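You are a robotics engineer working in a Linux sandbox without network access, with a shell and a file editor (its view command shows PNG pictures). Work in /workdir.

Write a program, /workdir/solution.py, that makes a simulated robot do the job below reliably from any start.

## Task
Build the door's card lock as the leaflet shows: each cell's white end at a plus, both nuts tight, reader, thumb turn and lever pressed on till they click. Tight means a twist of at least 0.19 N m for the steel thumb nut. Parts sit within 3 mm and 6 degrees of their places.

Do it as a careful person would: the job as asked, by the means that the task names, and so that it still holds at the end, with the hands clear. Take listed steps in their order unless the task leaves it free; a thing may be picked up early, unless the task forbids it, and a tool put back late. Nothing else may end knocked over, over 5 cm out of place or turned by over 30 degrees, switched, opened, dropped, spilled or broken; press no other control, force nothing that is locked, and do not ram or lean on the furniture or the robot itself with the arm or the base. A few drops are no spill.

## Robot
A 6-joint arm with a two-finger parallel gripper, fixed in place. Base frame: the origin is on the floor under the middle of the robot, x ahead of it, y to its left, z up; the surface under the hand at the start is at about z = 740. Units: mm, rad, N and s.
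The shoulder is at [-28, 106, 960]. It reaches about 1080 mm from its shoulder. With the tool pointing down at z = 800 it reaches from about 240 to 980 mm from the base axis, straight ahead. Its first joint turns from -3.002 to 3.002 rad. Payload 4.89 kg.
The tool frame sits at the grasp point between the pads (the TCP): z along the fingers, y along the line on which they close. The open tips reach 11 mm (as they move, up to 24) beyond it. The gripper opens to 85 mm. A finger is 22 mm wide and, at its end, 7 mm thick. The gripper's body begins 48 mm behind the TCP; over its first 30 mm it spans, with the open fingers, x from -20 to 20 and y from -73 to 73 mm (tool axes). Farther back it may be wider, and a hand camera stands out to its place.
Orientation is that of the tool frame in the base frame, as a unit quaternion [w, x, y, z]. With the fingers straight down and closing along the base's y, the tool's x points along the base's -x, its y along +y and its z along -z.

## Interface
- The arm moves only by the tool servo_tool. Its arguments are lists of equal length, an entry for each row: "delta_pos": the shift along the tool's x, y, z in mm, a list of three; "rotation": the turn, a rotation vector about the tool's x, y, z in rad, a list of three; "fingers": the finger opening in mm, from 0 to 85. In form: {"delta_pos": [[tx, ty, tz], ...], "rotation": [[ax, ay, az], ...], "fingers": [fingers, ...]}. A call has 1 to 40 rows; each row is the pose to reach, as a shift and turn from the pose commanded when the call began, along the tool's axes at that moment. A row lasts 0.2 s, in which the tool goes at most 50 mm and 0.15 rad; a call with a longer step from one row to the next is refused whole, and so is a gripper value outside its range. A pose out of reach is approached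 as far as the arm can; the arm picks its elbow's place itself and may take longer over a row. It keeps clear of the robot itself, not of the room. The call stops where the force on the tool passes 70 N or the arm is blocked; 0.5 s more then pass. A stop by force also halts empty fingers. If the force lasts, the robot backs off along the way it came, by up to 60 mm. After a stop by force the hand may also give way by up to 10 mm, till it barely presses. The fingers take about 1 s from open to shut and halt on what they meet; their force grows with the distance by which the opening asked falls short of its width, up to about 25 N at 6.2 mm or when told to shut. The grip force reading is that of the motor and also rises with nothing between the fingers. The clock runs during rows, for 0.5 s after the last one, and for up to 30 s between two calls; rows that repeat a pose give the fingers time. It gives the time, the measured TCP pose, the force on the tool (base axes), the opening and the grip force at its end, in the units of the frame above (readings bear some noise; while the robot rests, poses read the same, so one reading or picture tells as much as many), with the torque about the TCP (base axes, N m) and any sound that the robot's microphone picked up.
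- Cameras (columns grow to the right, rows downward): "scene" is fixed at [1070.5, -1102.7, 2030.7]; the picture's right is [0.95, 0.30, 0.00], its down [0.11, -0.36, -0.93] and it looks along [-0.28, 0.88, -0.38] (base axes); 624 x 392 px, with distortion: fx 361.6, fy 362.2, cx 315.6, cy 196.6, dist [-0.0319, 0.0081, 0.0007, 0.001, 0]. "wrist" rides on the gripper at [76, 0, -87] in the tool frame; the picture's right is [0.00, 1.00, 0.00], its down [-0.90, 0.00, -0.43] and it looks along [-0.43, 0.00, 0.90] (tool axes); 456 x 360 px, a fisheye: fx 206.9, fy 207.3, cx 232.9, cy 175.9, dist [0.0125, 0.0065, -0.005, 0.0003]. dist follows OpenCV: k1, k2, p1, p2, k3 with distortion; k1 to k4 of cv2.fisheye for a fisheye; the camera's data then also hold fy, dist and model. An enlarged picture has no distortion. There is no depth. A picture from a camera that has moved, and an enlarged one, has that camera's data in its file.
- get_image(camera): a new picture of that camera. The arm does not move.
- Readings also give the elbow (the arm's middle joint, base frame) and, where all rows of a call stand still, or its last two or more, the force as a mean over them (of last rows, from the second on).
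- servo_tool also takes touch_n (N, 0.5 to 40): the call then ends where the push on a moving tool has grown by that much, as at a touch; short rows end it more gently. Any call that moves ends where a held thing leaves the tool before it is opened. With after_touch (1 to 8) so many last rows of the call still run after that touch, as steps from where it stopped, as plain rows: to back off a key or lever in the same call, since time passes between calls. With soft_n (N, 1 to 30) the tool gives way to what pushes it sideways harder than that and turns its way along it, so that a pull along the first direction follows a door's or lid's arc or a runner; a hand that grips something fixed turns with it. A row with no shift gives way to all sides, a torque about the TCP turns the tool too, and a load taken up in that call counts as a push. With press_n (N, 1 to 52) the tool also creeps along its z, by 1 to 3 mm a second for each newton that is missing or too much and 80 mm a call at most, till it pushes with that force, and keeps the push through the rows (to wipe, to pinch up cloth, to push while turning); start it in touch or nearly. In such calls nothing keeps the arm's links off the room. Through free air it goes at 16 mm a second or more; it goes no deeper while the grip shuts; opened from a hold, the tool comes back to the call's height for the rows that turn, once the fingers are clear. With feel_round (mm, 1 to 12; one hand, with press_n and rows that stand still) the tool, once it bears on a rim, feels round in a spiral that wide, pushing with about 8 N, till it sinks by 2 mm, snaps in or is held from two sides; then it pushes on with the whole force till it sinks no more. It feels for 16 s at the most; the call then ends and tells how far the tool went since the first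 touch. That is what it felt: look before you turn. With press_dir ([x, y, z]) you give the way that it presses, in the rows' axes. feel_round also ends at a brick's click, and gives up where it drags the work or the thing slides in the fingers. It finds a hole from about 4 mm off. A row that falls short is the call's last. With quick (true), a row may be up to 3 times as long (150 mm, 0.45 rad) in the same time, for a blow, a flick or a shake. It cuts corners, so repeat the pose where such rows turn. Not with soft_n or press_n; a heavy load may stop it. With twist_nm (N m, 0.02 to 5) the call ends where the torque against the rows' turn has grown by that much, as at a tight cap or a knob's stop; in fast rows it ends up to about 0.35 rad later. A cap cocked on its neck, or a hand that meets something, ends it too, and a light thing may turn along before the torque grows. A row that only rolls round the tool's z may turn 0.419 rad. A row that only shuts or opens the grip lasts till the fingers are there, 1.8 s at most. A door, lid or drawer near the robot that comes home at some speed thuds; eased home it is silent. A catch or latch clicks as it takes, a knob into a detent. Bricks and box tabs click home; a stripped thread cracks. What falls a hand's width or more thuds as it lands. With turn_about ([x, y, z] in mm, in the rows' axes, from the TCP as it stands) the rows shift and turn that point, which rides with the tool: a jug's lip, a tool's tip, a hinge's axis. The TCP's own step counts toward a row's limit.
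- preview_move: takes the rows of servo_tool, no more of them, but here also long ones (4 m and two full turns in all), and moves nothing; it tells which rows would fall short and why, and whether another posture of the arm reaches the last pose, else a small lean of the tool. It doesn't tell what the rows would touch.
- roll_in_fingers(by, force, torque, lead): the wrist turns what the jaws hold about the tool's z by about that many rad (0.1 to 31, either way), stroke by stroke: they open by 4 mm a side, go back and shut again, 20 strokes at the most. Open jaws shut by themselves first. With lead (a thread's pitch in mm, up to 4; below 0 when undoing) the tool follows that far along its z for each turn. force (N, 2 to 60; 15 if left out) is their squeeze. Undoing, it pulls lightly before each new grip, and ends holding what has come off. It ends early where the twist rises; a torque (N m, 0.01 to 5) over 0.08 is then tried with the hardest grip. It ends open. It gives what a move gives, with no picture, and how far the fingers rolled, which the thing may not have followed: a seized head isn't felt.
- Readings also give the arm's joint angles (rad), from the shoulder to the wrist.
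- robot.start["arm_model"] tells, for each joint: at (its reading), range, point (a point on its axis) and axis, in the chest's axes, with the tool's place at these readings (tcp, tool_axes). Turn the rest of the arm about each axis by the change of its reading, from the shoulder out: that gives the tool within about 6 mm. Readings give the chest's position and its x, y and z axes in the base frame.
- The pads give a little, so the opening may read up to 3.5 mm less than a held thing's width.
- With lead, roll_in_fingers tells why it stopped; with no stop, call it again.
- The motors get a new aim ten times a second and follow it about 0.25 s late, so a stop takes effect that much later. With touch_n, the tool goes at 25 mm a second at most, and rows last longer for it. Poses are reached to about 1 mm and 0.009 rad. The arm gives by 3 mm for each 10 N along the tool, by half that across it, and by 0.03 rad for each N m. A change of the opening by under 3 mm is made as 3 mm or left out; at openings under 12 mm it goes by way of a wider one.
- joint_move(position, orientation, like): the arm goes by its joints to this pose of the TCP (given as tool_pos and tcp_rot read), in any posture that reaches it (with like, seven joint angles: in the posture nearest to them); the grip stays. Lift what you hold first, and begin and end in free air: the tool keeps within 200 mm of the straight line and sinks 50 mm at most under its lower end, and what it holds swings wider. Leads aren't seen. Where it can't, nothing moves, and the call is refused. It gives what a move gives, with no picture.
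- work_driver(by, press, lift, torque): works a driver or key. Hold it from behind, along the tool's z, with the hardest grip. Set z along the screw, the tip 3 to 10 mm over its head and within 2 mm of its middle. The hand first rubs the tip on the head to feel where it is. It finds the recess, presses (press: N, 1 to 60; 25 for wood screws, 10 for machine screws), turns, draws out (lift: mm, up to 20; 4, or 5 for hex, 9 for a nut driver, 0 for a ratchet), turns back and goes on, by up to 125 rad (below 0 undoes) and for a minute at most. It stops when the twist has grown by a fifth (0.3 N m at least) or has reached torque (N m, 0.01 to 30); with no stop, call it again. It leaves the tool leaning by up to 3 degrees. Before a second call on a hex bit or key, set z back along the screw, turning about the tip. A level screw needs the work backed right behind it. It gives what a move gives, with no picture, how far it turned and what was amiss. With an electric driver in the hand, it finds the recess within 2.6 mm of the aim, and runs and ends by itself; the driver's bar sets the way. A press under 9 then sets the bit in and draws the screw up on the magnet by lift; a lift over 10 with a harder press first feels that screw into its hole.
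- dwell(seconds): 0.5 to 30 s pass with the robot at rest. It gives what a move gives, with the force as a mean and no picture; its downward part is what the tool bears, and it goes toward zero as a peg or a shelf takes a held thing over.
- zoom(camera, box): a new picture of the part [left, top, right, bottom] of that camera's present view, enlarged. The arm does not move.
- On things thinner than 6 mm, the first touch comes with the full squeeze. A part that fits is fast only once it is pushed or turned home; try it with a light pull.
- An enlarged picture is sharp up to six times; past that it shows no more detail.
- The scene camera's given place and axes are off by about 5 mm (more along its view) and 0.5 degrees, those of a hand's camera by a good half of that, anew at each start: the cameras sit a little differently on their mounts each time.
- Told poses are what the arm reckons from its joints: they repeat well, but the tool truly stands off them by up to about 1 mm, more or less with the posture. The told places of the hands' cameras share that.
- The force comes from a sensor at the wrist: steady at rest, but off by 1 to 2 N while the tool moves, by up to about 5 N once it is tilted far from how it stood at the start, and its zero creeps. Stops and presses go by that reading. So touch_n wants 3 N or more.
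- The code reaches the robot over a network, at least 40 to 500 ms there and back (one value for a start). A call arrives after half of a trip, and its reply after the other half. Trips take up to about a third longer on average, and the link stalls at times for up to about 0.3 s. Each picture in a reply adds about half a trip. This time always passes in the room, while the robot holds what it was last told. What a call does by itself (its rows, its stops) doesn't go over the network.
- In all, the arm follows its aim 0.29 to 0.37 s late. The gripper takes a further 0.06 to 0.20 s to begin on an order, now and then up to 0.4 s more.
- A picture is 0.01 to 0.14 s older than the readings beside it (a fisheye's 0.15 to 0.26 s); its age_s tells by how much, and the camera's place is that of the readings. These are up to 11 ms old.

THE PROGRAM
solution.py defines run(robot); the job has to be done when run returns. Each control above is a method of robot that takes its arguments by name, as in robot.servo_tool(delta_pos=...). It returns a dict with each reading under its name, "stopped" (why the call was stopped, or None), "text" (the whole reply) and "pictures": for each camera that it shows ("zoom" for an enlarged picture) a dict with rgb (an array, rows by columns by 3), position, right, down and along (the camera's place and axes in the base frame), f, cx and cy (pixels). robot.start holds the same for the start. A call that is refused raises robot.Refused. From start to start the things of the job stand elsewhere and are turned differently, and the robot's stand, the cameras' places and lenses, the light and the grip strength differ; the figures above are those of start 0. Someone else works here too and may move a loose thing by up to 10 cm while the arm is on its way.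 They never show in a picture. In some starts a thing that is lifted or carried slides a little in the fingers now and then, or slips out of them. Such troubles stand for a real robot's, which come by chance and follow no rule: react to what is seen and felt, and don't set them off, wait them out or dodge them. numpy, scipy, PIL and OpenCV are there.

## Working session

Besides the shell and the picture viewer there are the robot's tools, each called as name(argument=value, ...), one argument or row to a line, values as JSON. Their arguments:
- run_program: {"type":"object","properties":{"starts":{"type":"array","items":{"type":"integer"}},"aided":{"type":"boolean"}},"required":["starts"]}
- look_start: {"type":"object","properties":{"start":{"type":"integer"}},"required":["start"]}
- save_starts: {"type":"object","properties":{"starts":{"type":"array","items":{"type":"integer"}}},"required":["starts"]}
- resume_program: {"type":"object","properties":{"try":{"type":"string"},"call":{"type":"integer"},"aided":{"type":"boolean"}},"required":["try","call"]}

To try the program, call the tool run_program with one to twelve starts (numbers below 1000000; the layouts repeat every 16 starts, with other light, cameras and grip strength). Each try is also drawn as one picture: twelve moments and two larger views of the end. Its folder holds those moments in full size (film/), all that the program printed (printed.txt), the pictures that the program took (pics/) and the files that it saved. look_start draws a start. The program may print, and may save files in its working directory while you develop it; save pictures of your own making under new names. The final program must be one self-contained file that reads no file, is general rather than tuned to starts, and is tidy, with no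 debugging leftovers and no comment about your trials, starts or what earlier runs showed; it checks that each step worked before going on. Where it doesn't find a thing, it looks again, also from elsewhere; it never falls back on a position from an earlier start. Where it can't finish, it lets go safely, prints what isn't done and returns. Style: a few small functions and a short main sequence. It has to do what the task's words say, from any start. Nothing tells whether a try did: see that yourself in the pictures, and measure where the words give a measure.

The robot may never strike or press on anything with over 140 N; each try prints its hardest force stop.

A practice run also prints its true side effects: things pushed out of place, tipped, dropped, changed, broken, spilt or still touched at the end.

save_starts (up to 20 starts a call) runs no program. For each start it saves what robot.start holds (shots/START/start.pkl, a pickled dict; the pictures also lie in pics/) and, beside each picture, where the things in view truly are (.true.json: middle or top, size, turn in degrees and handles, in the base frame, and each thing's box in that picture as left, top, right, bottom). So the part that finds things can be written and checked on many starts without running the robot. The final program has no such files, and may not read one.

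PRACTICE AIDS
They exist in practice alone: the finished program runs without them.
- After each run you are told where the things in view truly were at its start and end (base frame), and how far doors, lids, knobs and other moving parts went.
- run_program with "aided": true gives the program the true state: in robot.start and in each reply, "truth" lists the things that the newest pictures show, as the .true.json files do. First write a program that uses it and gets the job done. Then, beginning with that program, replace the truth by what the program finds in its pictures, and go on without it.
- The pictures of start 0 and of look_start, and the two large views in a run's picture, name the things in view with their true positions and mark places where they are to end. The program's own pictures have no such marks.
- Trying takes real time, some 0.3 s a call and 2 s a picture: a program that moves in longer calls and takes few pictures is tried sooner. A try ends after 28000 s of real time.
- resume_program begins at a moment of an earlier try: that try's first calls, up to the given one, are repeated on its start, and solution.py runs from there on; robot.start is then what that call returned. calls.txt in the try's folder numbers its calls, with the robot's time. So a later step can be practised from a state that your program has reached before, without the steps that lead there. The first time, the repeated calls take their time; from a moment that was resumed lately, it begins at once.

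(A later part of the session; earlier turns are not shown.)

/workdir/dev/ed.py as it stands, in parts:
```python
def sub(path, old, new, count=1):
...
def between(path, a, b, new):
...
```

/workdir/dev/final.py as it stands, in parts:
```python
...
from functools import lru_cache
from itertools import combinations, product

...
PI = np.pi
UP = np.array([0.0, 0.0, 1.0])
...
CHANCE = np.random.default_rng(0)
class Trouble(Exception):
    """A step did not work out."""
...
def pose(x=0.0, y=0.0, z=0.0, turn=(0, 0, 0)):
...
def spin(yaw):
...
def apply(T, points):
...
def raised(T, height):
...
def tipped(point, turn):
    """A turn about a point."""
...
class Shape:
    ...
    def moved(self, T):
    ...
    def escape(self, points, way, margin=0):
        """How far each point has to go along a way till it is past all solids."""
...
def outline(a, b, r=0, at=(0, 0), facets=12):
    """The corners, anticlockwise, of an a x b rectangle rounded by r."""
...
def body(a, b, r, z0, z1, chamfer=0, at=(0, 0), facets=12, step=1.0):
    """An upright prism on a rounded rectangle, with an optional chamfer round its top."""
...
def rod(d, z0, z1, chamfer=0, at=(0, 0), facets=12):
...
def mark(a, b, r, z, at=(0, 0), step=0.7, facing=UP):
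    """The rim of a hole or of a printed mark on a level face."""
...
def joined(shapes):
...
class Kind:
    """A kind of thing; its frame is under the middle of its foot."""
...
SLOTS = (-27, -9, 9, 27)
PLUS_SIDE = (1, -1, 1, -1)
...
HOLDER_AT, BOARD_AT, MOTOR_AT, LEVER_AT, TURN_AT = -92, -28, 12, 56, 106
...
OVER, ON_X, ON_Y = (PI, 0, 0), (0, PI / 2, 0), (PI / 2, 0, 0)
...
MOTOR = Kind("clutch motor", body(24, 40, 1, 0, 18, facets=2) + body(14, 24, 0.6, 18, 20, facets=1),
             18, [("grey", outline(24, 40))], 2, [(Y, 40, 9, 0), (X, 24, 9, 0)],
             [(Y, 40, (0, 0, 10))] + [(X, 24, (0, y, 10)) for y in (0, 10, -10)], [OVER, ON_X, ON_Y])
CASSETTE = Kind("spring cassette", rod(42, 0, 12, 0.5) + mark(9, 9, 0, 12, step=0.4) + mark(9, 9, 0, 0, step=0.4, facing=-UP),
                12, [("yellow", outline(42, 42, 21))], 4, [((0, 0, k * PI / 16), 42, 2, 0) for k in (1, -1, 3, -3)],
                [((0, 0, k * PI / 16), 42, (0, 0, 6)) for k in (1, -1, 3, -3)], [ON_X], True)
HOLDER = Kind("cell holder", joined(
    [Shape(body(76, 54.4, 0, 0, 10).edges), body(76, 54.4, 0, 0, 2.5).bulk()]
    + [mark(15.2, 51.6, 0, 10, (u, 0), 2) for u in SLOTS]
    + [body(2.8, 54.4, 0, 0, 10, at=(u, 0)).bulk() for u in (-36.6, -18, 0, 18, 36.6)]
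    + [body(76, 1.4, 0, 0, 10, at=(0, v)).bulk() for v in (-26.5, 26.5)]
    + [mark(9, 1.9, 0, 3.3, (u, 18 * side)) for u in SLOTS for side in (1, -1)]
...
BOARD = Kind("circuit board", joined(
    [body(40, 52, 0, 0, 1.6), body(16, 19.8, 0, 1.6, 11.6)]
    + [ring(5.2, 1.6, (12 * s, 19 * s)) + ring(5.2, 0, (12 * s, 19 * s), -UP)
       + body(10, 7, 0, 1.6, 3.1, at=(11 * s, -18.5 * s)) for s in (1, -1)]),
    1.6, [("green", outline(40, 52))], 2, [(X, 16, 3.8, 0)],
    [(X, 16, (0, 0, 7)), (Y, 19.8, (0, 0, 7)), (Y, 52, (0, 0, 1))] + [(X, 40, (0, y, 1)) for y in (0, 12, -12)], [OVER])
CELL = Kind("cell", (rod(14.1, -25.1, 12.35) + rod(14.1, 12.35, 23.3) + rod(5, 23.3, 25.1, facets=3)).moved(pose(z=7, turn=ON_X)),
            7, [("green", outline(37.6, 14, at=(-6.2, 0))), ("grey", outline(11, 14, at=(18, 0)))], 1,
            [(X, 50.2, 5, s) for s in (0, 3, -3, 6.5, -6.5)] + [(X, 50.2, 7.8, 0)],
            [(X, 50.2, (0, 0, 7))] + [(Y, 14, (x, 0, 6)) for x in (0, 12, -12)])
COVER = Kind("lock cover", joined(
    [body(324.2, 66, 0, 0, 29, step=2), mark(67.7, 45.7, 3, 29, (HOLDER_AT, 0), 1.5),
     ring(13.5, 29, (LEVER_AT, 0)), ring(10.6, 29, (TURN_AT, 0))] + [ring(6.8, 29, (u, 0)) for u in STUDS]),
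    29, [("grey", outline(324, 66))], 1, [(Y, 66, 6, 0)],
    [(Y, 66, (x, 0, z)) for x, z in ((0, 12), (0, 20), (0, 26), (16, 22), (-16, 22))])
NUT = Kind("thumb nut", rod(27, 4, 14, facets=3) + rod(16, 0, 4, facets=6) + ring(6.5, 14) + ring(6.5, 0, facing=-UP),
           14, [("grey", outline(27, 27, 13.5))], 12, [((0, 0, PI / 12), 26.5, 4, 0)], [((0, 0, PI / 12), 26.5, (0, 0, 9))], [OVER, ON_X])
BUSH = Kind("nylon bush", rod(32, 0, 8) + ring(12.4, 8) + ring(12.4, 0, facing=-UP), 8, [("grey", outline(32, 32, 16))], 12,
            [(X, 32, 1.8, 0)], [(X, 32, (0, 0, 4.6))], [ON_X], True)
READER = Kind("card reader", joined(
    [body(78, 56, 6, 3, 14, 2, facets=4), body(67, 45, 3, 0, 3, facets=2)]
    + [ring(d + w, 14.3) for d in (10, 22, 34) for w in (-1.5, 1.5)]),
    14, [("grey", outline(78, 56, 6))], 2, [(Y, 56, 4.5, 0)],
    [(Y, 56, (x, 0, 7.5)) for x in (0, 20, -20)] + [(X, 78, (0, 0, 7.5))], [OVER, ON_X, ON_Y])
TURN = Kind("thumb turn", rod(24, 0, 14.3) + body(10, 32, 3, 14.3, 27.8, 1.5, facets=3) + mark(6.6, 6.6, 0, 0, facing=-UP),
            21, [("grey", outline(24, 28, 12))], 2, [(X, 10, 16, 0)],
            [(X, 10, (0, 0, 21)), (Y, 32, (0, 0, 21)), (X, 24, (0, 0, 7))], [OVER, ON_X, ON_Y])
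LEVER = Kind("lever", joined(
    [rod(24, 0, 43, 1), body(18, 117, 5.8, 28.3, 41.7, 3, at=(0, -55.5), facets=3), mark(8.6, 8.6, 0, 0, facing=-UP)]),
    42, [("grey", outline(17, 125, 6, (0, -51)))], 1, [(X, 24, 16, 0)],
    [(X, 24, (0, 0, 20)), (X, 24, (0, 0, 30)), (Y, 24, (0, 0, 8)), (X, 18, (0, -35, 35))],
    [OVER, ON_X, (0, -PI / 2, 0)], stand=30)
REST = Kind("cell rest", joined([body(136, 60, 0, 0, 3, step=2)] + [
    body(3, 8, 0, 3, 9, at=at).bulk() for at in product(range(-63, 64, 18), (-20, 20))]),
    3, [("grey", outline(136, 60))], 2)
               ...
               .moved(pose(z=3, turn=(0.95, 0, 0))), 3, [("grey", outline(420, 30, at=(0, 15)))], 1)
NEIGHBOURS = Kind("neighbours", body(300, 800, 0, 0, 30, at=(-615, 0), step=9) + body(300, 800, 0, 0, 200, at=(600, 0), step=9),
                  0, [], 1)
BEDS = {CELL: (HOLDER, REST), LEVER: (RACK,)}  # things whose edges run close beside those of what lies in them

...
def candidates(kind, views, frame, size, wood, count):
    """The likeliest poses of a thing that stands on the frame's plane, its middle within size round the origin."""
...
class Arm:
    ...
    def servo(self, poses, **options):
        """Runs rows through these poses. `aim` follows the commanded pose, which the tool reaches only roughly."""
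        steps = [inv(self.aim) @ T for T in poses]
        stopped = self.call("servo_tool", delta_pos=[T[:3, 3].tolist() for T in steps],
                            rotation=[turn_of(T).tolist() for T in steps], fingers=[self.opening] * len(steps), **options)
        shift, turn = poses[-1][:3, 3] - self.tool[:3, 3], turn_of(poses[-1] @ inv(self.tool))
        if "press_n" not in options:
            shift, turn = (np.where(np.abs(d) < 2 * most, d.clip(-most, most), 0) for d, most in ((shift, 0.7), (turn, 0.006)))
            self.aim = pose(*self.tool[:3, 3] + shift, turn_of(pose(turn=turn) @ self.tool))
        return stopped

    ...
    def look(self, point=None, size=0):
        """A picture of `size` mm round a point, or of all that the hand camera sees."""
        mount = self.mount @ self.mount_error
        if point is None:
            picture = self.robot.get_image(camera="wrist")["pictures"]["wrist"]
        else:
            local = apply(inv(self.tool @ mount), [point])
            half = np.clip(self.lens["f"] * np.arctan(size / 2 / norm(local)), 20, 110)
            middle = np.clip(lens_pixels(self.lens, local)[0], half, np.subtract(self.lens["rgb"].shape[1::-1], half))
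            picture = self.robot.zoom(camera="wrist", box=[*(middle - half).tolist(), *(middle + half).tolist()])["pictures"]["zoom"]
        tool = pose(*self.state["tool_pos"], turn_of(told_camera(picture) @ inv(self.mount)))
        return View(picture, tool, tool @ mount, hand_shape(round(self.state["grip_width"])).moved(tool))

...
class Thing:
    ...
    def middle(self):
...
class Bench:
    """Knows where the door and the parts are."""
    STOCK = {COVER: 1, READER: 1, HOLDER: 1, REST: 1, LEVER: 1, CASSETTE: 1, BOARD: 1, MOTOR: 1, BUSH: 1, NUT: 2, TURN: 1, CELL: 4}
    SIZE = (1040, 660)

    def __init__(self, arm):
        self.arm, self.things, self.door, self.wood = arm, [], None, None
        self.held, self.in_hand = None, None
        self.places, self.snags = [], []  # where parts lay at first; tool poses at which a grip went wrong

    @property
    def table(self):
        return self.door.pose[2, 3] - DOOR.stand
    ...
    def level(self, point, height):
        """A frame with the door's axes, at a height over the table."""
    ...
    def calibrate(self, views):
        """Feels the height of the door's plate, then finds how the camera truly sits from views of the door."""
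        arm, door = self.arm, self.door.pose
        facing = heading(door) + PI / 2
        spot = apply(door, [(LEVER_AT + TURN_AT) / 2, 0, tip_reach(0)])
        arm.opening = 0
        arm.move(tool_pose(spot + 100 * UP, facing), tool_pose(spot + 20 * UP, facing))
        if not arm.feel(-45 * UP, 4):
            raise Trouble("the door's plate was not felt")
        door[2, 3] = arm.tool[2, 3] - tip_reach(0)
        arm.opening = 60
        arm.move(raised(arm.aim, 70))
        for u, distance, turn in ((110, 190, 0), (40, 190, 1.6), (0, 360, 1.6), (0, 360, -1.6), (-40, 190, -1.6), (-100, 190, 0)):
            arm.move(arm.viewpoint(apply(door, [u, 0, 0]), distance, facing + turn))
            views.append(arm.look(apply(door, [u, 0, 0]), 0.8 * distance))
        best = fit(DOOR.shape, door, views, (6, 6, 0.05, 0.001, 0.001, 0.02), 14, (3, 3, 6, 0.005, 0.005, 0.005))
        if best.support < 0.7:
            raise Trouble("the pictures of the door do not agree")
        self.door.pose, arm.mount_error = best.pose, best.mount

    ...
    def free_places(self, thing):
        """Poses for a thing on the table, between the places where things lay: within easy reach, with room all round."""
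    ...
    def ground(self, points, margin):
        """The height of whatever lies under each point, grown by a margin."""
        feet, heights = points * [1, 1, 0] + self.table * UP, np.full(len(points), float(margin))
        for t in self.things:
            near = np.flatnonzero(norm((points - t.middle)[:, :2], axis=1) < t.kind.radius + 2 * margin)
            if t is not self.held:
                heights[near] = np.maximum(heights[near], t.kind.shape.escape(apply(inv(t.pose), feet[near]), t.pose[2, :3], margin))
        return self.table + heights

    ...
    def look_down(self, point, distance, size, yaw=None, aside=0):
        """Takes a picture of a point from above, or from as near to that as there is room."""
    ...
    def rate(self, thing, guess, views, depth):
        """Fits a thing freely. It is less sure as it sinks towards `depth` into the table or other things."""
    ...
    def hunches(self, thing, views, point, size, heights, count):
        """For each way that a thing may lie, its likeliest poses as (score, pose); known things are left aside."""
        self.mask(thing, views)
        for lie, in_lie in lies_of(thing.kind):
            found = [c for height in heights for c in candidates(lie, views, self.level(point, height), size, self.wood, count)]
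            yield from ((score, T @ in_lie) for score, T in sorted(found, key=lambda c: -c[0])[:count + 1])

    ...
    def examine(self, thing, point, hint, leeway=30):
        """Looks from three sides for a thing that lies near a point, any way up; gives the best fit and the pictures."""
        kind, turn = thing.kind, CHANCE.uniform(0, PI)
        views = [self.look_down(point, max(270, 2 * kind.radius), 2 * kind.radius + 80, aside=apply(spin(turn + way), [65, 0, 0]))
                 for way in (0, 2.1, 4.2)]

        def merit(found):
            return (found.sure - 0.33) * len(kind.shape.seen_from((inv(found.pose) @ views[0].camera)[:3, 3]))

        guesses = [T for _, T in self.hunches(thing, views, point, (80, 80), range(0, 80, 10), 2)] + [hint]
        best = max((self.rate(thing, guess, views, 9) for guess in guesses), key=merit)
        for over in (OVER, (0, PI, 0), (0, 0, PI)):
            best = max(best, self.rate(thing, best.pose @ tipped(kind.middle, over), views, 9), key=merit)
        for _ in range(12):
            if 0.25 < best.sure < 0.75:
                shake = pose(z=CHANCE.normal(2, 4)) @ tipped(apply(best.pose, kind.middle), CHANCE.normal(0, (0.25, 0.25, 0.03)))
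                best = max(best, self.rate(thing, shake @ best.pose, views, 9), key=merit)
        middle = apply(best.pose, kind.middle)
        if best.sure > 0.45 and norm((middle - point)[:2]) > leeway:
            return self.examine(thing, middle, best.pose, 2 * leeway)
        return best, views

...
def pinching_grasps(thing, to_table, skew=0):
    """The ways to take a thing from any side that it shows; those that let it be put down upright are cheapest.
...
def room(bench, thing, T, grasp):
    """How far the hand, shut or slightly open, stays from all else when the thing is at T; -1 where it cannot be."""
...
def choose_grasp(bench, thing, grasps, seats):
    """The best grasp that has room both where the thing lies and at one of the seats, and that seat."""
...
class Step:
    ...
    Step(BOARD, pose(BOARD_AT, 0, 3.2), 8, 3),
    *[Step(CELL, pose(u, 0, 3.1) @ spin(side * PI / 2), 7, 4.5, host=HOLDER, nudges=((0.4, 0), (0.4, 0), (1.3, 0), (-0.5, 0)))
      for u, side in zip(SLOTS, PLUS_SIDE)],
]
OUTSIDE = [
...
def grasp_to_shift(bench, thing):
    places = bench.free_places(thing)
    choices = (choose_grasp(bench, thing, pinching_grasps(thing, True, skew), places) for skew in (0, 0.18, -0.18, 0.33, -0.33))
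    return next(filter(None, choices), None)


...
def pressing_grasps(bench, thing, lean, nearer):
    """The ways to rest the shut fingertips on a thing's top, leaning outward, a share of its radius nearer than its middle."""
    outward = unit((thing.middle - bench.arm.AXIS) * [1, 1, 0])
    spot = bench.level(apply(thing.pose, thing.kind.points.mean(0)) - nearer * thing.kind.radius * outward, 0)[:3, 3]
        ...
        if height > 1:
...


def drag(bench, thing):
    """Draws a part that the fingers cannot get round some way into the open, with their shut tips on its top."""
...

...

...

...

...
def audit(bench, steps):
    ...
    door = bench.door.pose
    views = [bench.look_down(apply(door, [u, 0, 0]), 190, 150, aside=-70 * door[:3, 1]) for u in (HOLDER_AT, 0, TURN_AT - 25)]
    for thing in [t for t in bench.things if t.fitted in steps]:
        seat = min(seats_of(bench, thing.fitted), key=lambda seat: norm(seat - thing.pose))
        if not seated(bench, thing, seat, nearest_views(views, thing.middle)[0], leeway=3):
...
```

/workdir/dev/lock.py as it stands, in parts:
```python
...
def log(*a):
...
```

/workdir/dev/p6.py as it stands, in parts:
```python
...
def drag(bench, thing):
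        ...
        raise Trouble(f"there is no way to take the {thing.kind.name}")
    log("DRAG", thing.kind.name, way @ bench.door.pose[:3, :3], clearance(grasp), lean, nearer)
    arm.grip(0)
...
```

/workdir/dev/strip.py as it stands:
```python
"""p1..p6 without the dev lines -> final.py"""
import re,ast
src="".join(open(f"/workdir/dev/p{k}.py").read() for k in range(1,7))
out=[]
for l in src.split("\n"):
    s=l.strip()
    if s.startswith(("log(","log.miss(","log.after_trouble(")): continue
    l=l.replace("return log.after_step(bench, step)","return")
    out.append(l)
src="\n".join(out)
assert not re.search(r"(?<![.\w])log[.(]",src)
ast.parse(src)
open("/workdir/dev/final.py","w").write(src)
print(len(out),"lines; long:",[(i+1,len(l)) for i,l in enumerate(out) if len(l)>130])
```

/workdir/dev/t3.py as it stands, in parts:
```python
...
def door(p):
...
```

View /workdir/pics/m.png

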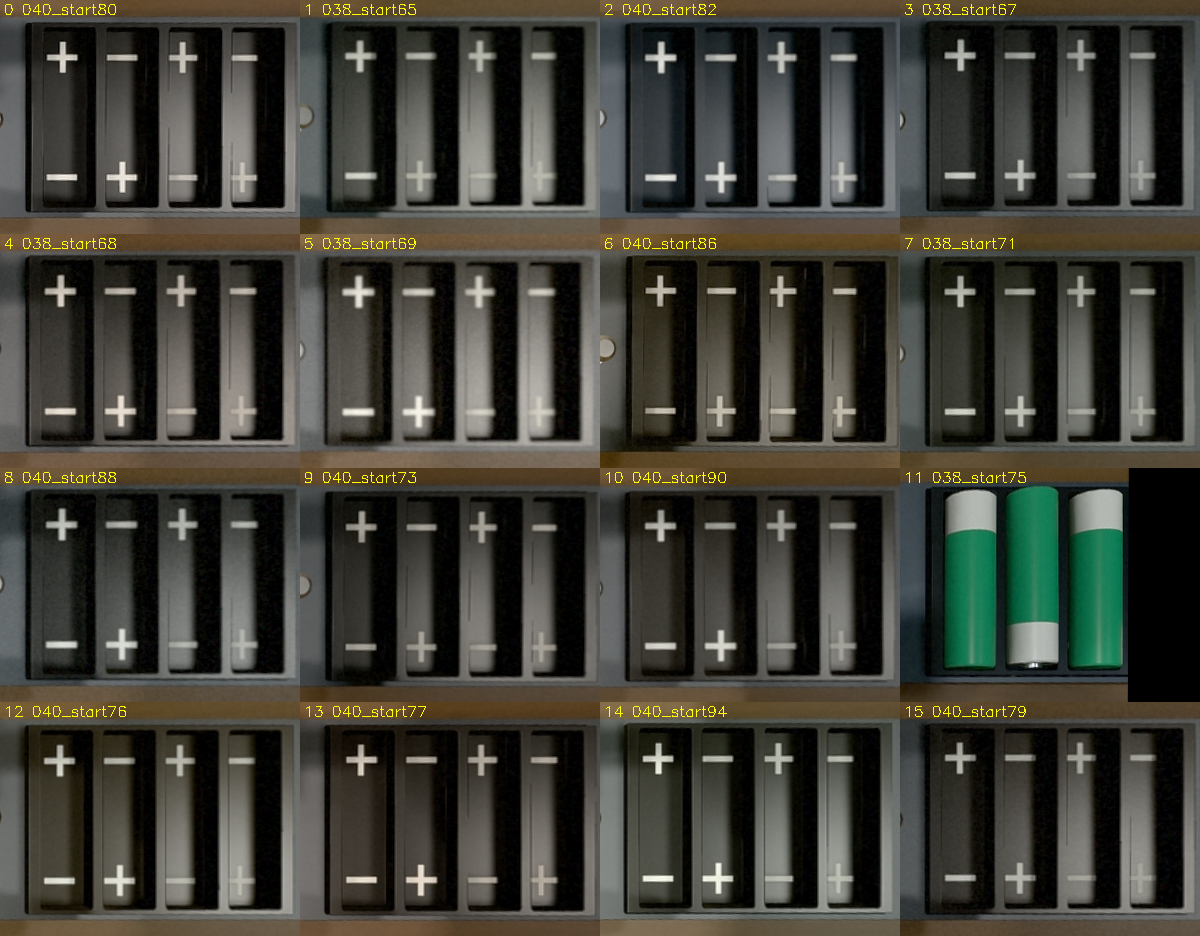

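```bash
cd /workdir/dev && cat > x1.py <<'EOF'
from ed import *
sub('p1.py', "from itertools import combinations, product", "from itertools import product")
sub('p1.py', '''CASSETTE = Kind("spring cassette", rod(42, 0, 12, 0.5) + mark(9, 9, 0, 12, step=0.4) + mark(9, 9, 0, 0, step=0.4, facing=-UP),
                12, [("yellow", outline(42, 42, 21))], 4, [((0, 0, k * PI / 16), 42, 2, 0) for k in (1, -1, 3, -3)],
                [((0, 0, k * PI / 16), 42, (0, 0, 6)) for k in (1, -1, 3, -3)], [ON_X], True)
''', '''CASSETTE = Kind("spring cassette", joined(
    [rod(42, 0, 12, 0.5), mark(9, 9, 0, 12, step=0.4), mark(9, 9, 0, 0, step=0.4, facing=-UP)]),
    12, [("yellow", outline(42, 42, 21))], 4, [((0, 0, k * PI / 16), 42, 2, 0) for k in (1, -1, 3, -3)],
    [((0, 0, k * PI / 16), 42, (0, 0, 6)) for k in (1, -1, 3, -3)], [ON_X], True)
''')
sub('p1.py', '''CELL = Kind("cell", (rod(14.1, -25.1, 12.35) + rod(14.1, 12.35, 23.3) + rod(5, 23.3, 25.1, facets=3)).moved(pose(z=7, turn=ON_X)),
            7, [("green", outline(37.6, 14, at=(-6.2, 0))), ("grey", outline(11, 14, at=(18, 0)))], 1,
            [(X, 50.2, 5, s) for s in (0, 3, -3, 6.5, -6.5)] + [(X, 50.2, 7.8, 0)],
            [(X, 50.2, (0, 0, 7))] + [(Y, 14, (x, 0, 6)) for x in (0, 12, -12)])
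''', '''CELL = Kind("cell", joined(
    [rod(14.1, -25.1, 12.35), rod(14.1, 12.35, 23.3), rod(5, 23.3, 25.1, facets=3)]).moved(pose(z=7, turn=ON_X)),
    7, [("green", outline(37.6, 14, at=(-6.2, 0))), ("grey", outline(11, 14, at=(18, 0)))], 1,
    [(X, 50.2, 5, s) for s in (0, 3, -3, 6.5, -6.5)] + [(X, 50.2, 7.8, 0)],
    [(X, 50.2, (0, 0, 7))] + [(Y, 14, (x, 0, 6)) for x in (0, 12, -12)])
''')
sub('p1.py', '''[((0, 0, PI / 12), 26.5, 4, 0)], [((0, 0, PI / 12), 26.5, (0, 0, 9))], [OVER, ON_X])''',
 '''[((0, 0, PI / 12), 26.5, 4, 0)],
           [((0, 0, PI / 12), 26.5, (0, 0, 9))], [OVER, ON_X])''')
sub('p1.py', '''NEIGHBOURS = Kind("neighbours", body(300, 800, 0, 0, 30, at=(-615, 0), step=9) + body(300, 800, 0, 0, 200, at=(600, 0), step=9),
                  0, [], 1)
''', '''NEIGHBOURS = Kind("neighbours", joined(  # the other work to the left and right, which the hand keeps off
    [body(300, 800, 0, 0, 30, at=(-615, 0), step=9), body(300, 800, 0, 0, 200, at=(600, 0), step=9)]), 0, [], 1)
''')
sub('p3.py', '''            shift, turn = (np.where(np.abs(d) < 2 * most, d.clip(-most, most), 0) for d, most in ((shift, 0.7), (turn, 0.006)))
''', '''            shift, turn = (np.where(np.abs(d) < 2 * most, d.clip(-most, most), 0)
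                           for d, most in ((shift, 0.7), (turn, 0.006)))
''')
sub('p3.py', '''            picture = self.robot.zoom(camera="wrist", box=[*(middle - half).tolist(), *(middle + half).tolist()])["pictures"]["zoom"]
''', '''            picture = self.robot.zoom(camera="wrist", box=np.r_[middle - half, middle + half].tolist())["pictures"]["zoom"]
''')
sub('p4.py', '''    STOCK = {COVER: 1, READER: 1, HOLDER: 1, REST: 1, LEVER: 1, CASSETTE: 1, BOARD: 1, MOTOR: 1, BUSH: 1, NUT: 2, TURN: 1, CELL: 4}
''', '''    STOCK = {COVER: 1, READER: 1, HOLDER: 1, REST: 1, LEVER: 1, CASSETTE: 1,
             BOARD: 1, MOTOR: 1, BUSH: 1, NUT: 2, TURN: 1, CELL: 4}
''')
sub('p4.py', '''        for u, distance, turn in ((110, 190, 0), (40, 190, 1.6), (0, 360, 1.6), (0, 360, -1.6), (-40, 190, -1.6), (-100, 190, 0)):
''', '''        for u, distance, turn in ((110, 190, 0), (40, 190, 1.6), (0, 360, 1.6),
                                  (0, 360, -1.6), (-40, 190, -1.6), (-100, 190, 0)):
''')
sub('p4.py', '''                heights[near] = np.maximum(heights[near], t.kind.shape.escape(apply(inv(t.pose), feet[near]), t.pose[2, :3], margin))
''', '''                tops = t.kind.shape.escape(apply(inv(t.pose), feet[near]), t.pose[2, :3], margin)
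                heights[near] = np.maximum(heights[near], tops)
''')
sub('p4.py', '''            found = [c for height in heights for c in candidates(lie, views, self.level(point, height), size, self.wood, count)]
''', '''            found = [c for z in heights for c in candidates(lie, views, self.level(point, z), size, self.wood, count)]
''')
sub('p4.py', '''        views = [self.look_down(point, max(270, 2 * kind.radius), 2 * kind.radius + 80, aside=apply(spin(turn + way), [65, 0, 0]))
                 for way in (0, 2.1, 4.2)]
''', '''        distance, size = max(270, 2 * kind.radius), 2 * kind.radius + 80
        views = [self.look_down(point, distance, size, aside=apply(spin(turn + way), [65, 0, 0])) for way in (0, 2.1, 4.2)]
''')
sub('p4.py', '''                shake = pose(z=CHANCE.normal(2, 4)) @ tipped(apply(best.pose, kind.middle), CHANCE.normal(0, (0.25, 0.25, 0.03)))
                best = max(best, self.rate(thing, shake @ best.pose, views, 9), key=merit)
''', '''                shake = tipped(apply(best.pose, kind.middle), CHANCE.normal(0, (0.25, 0.25, 0.03)))
                best = max(best, self.rate(thing, raised(shake @ best.pose, CHANCE.normal(2, 4)), views, 9), key=merit)
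''')
sub('p6.py', '''    *[Step(CELL, pose(u, 0, 3.1) @ spin(side * PI / 2), 7, 4.5, host=HOLDER, nudges=((0.4, 0), (0.4, 0), (1.3, 0), (-0.5, 0)))
      for u, side in zip(SLOTS, PLUS_SIDE)],
''', '''    *[Step(CELL, pose(u, 0, 3.1) @ spin(side * PI / 2), 7, 4.5, host=HOLDER,
           nudges=((0.4, 0), (0.4, 0), (1.3, 0), (-0.5, 0))) for u, side in zip(SLOTS, PLUS_SIDE)],
''')
sub('p6.py', '''    places = bench.free_places(thing)
    choices = (choose_grasp(bench, thing, pinching_grasps(thing, True, skew), places) for skew in (0, 0.18, -0.18, 0.33, -0.33))
''', '''    """A grasp for a part as it lies, and a free place to put it, if there are any."""
    places, skews = bench.free_places(thing), (0, 0.18, -0.18, 0.33, -0.33)
    choices = (choose_grasp(bench, thing, pinching_grasps(thing, True, skew), places) for skew in skews)
''')
sub('p6.py', '''"""The ways to rest the shut fingertips on a thing's top, leaning outward, a share of its radius nearer than its middle."""''',
 '''"""The ways to rest the shut fingertips on a thing, leaning outward, a share of its radius this side of its middle."""''')
between('p6.py', 'def drag(bench, thing):', '    log("DRAG"', '''def way_to_the_open(bench, thing):
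    """A short shift along the table that takes a thing away from all else and, given the choice, to the door's front."""
    points, front = apply(thing.pose, thing.kind.points), apply(bench.door.pose, [0, -150, 0])

    def cost(way):
        gaps = bench.gaps(points + way, thing).items()
        crowding = sum((30 - gap) ** 2 * (3 if t.fitted else 1) for t, gap in gaps if gap < 30)
        return crowding + 4 * norm(thing.middle + way - front)

    turns = np.arange(0, 2 * PI, PI / 8) + CHANCE.uniform(0, PI / 8)
    return min((apply(spin(turn), [35, 0, 0]) for turn in turns), key=cost)


def drag(bench, thing):
    """Draws a part that the fingers cannot get round some way into the open, with their shut tips on its top."""
    arm, way = bench.arm, way_to_the_open(bench, thing)

    def clearance(grasp):
        return min(room(bench, thing, T, grasp) for T in (thing.pose, pose(*way) @ thing.pose))

    for lean, nearer in product((0, 0.3, 0.6, 0.75, 0.9), (0, 0.3, 0.55)):
        grasp = max(pressing_grasps(bench, thing, lean, nearer), key=clearance, default=None)
        if grasp and clearance(grasp) > 0:
            break
    else:
        raise Trouble(f"there is no way to take the {thing.kind.name}")
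''')
sub('p6.py', '''    views = [bench.look_down(apply(door, [u, 0, 0]), 190, 150, aside=-70 * door[:3, 1]) for u in (HOLDER_AT, 0, TURN_AT - 25)]
''', '''    views = [bench.look_down(apply(door, [u, 0, 0]), 190, 150, aside=-70 * door[:3, 1])
             for u in (HOLDER_AT, 0, TURN_AT - 25)]
''')
EOF
python x1.py; cd /workdir; python dev/strip.py; sed -n '/^def lower/,/^def insert/p' dev/final.py; sed -n '/^def run/,$p' dev/final.py
```

```text
1611 lines; long: []
def lower(bench, step, goal, firmly):
    """Feels down towards the goal; a part that is stopped short is wiggled, or firmly pressed round, to find its hole."""
    arm, stopped_at = bench.arm, np.inf

    def miss():
        return (arm.tool @ bench.in_hand - goal)[:3, 3]

    arm.feel(-(miss()[2] + 1) * UP, 4, 1.5)
    for _ in range(2):
        if not step.rest < miss()[2] < stopped_at - 1.5 or norm(miss()[:2]) > 3.5:
            break
        stopped_at = miss()[2]
        if firmly:
            arm.servo([arm.aim] * 3, press_n=9, feel_round=2.5, press_dir=(-arm.tool[2, :3]).tolist())
        else:
            arm.wiggle()
        arm.feel(-(miss()[2] + 1) * UP, 4, 1.5)


def insert(bench, step, seat):
def run(robot):
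    bench = Bench(Arm(robot))
    try:
        bench.calibrate(bench.find_door())
        bench.survey()
        build(bench)
    except Trouble as trouble:
        print(f"Stopped: {trouble}.")
    withdraw(bench)
    missing = [step.kind.name for step in undone(bench, INSIDE + OUTSIDE)]
    print(f"Not fitted: {', '.join(missing)}." if missing else "The lock is built.")
```

```bash
cd /workdir; cp dev/final.py solution.py; python -c "import solution; print('ok')"; rm -rf __pycache__
```

```text
ok
```

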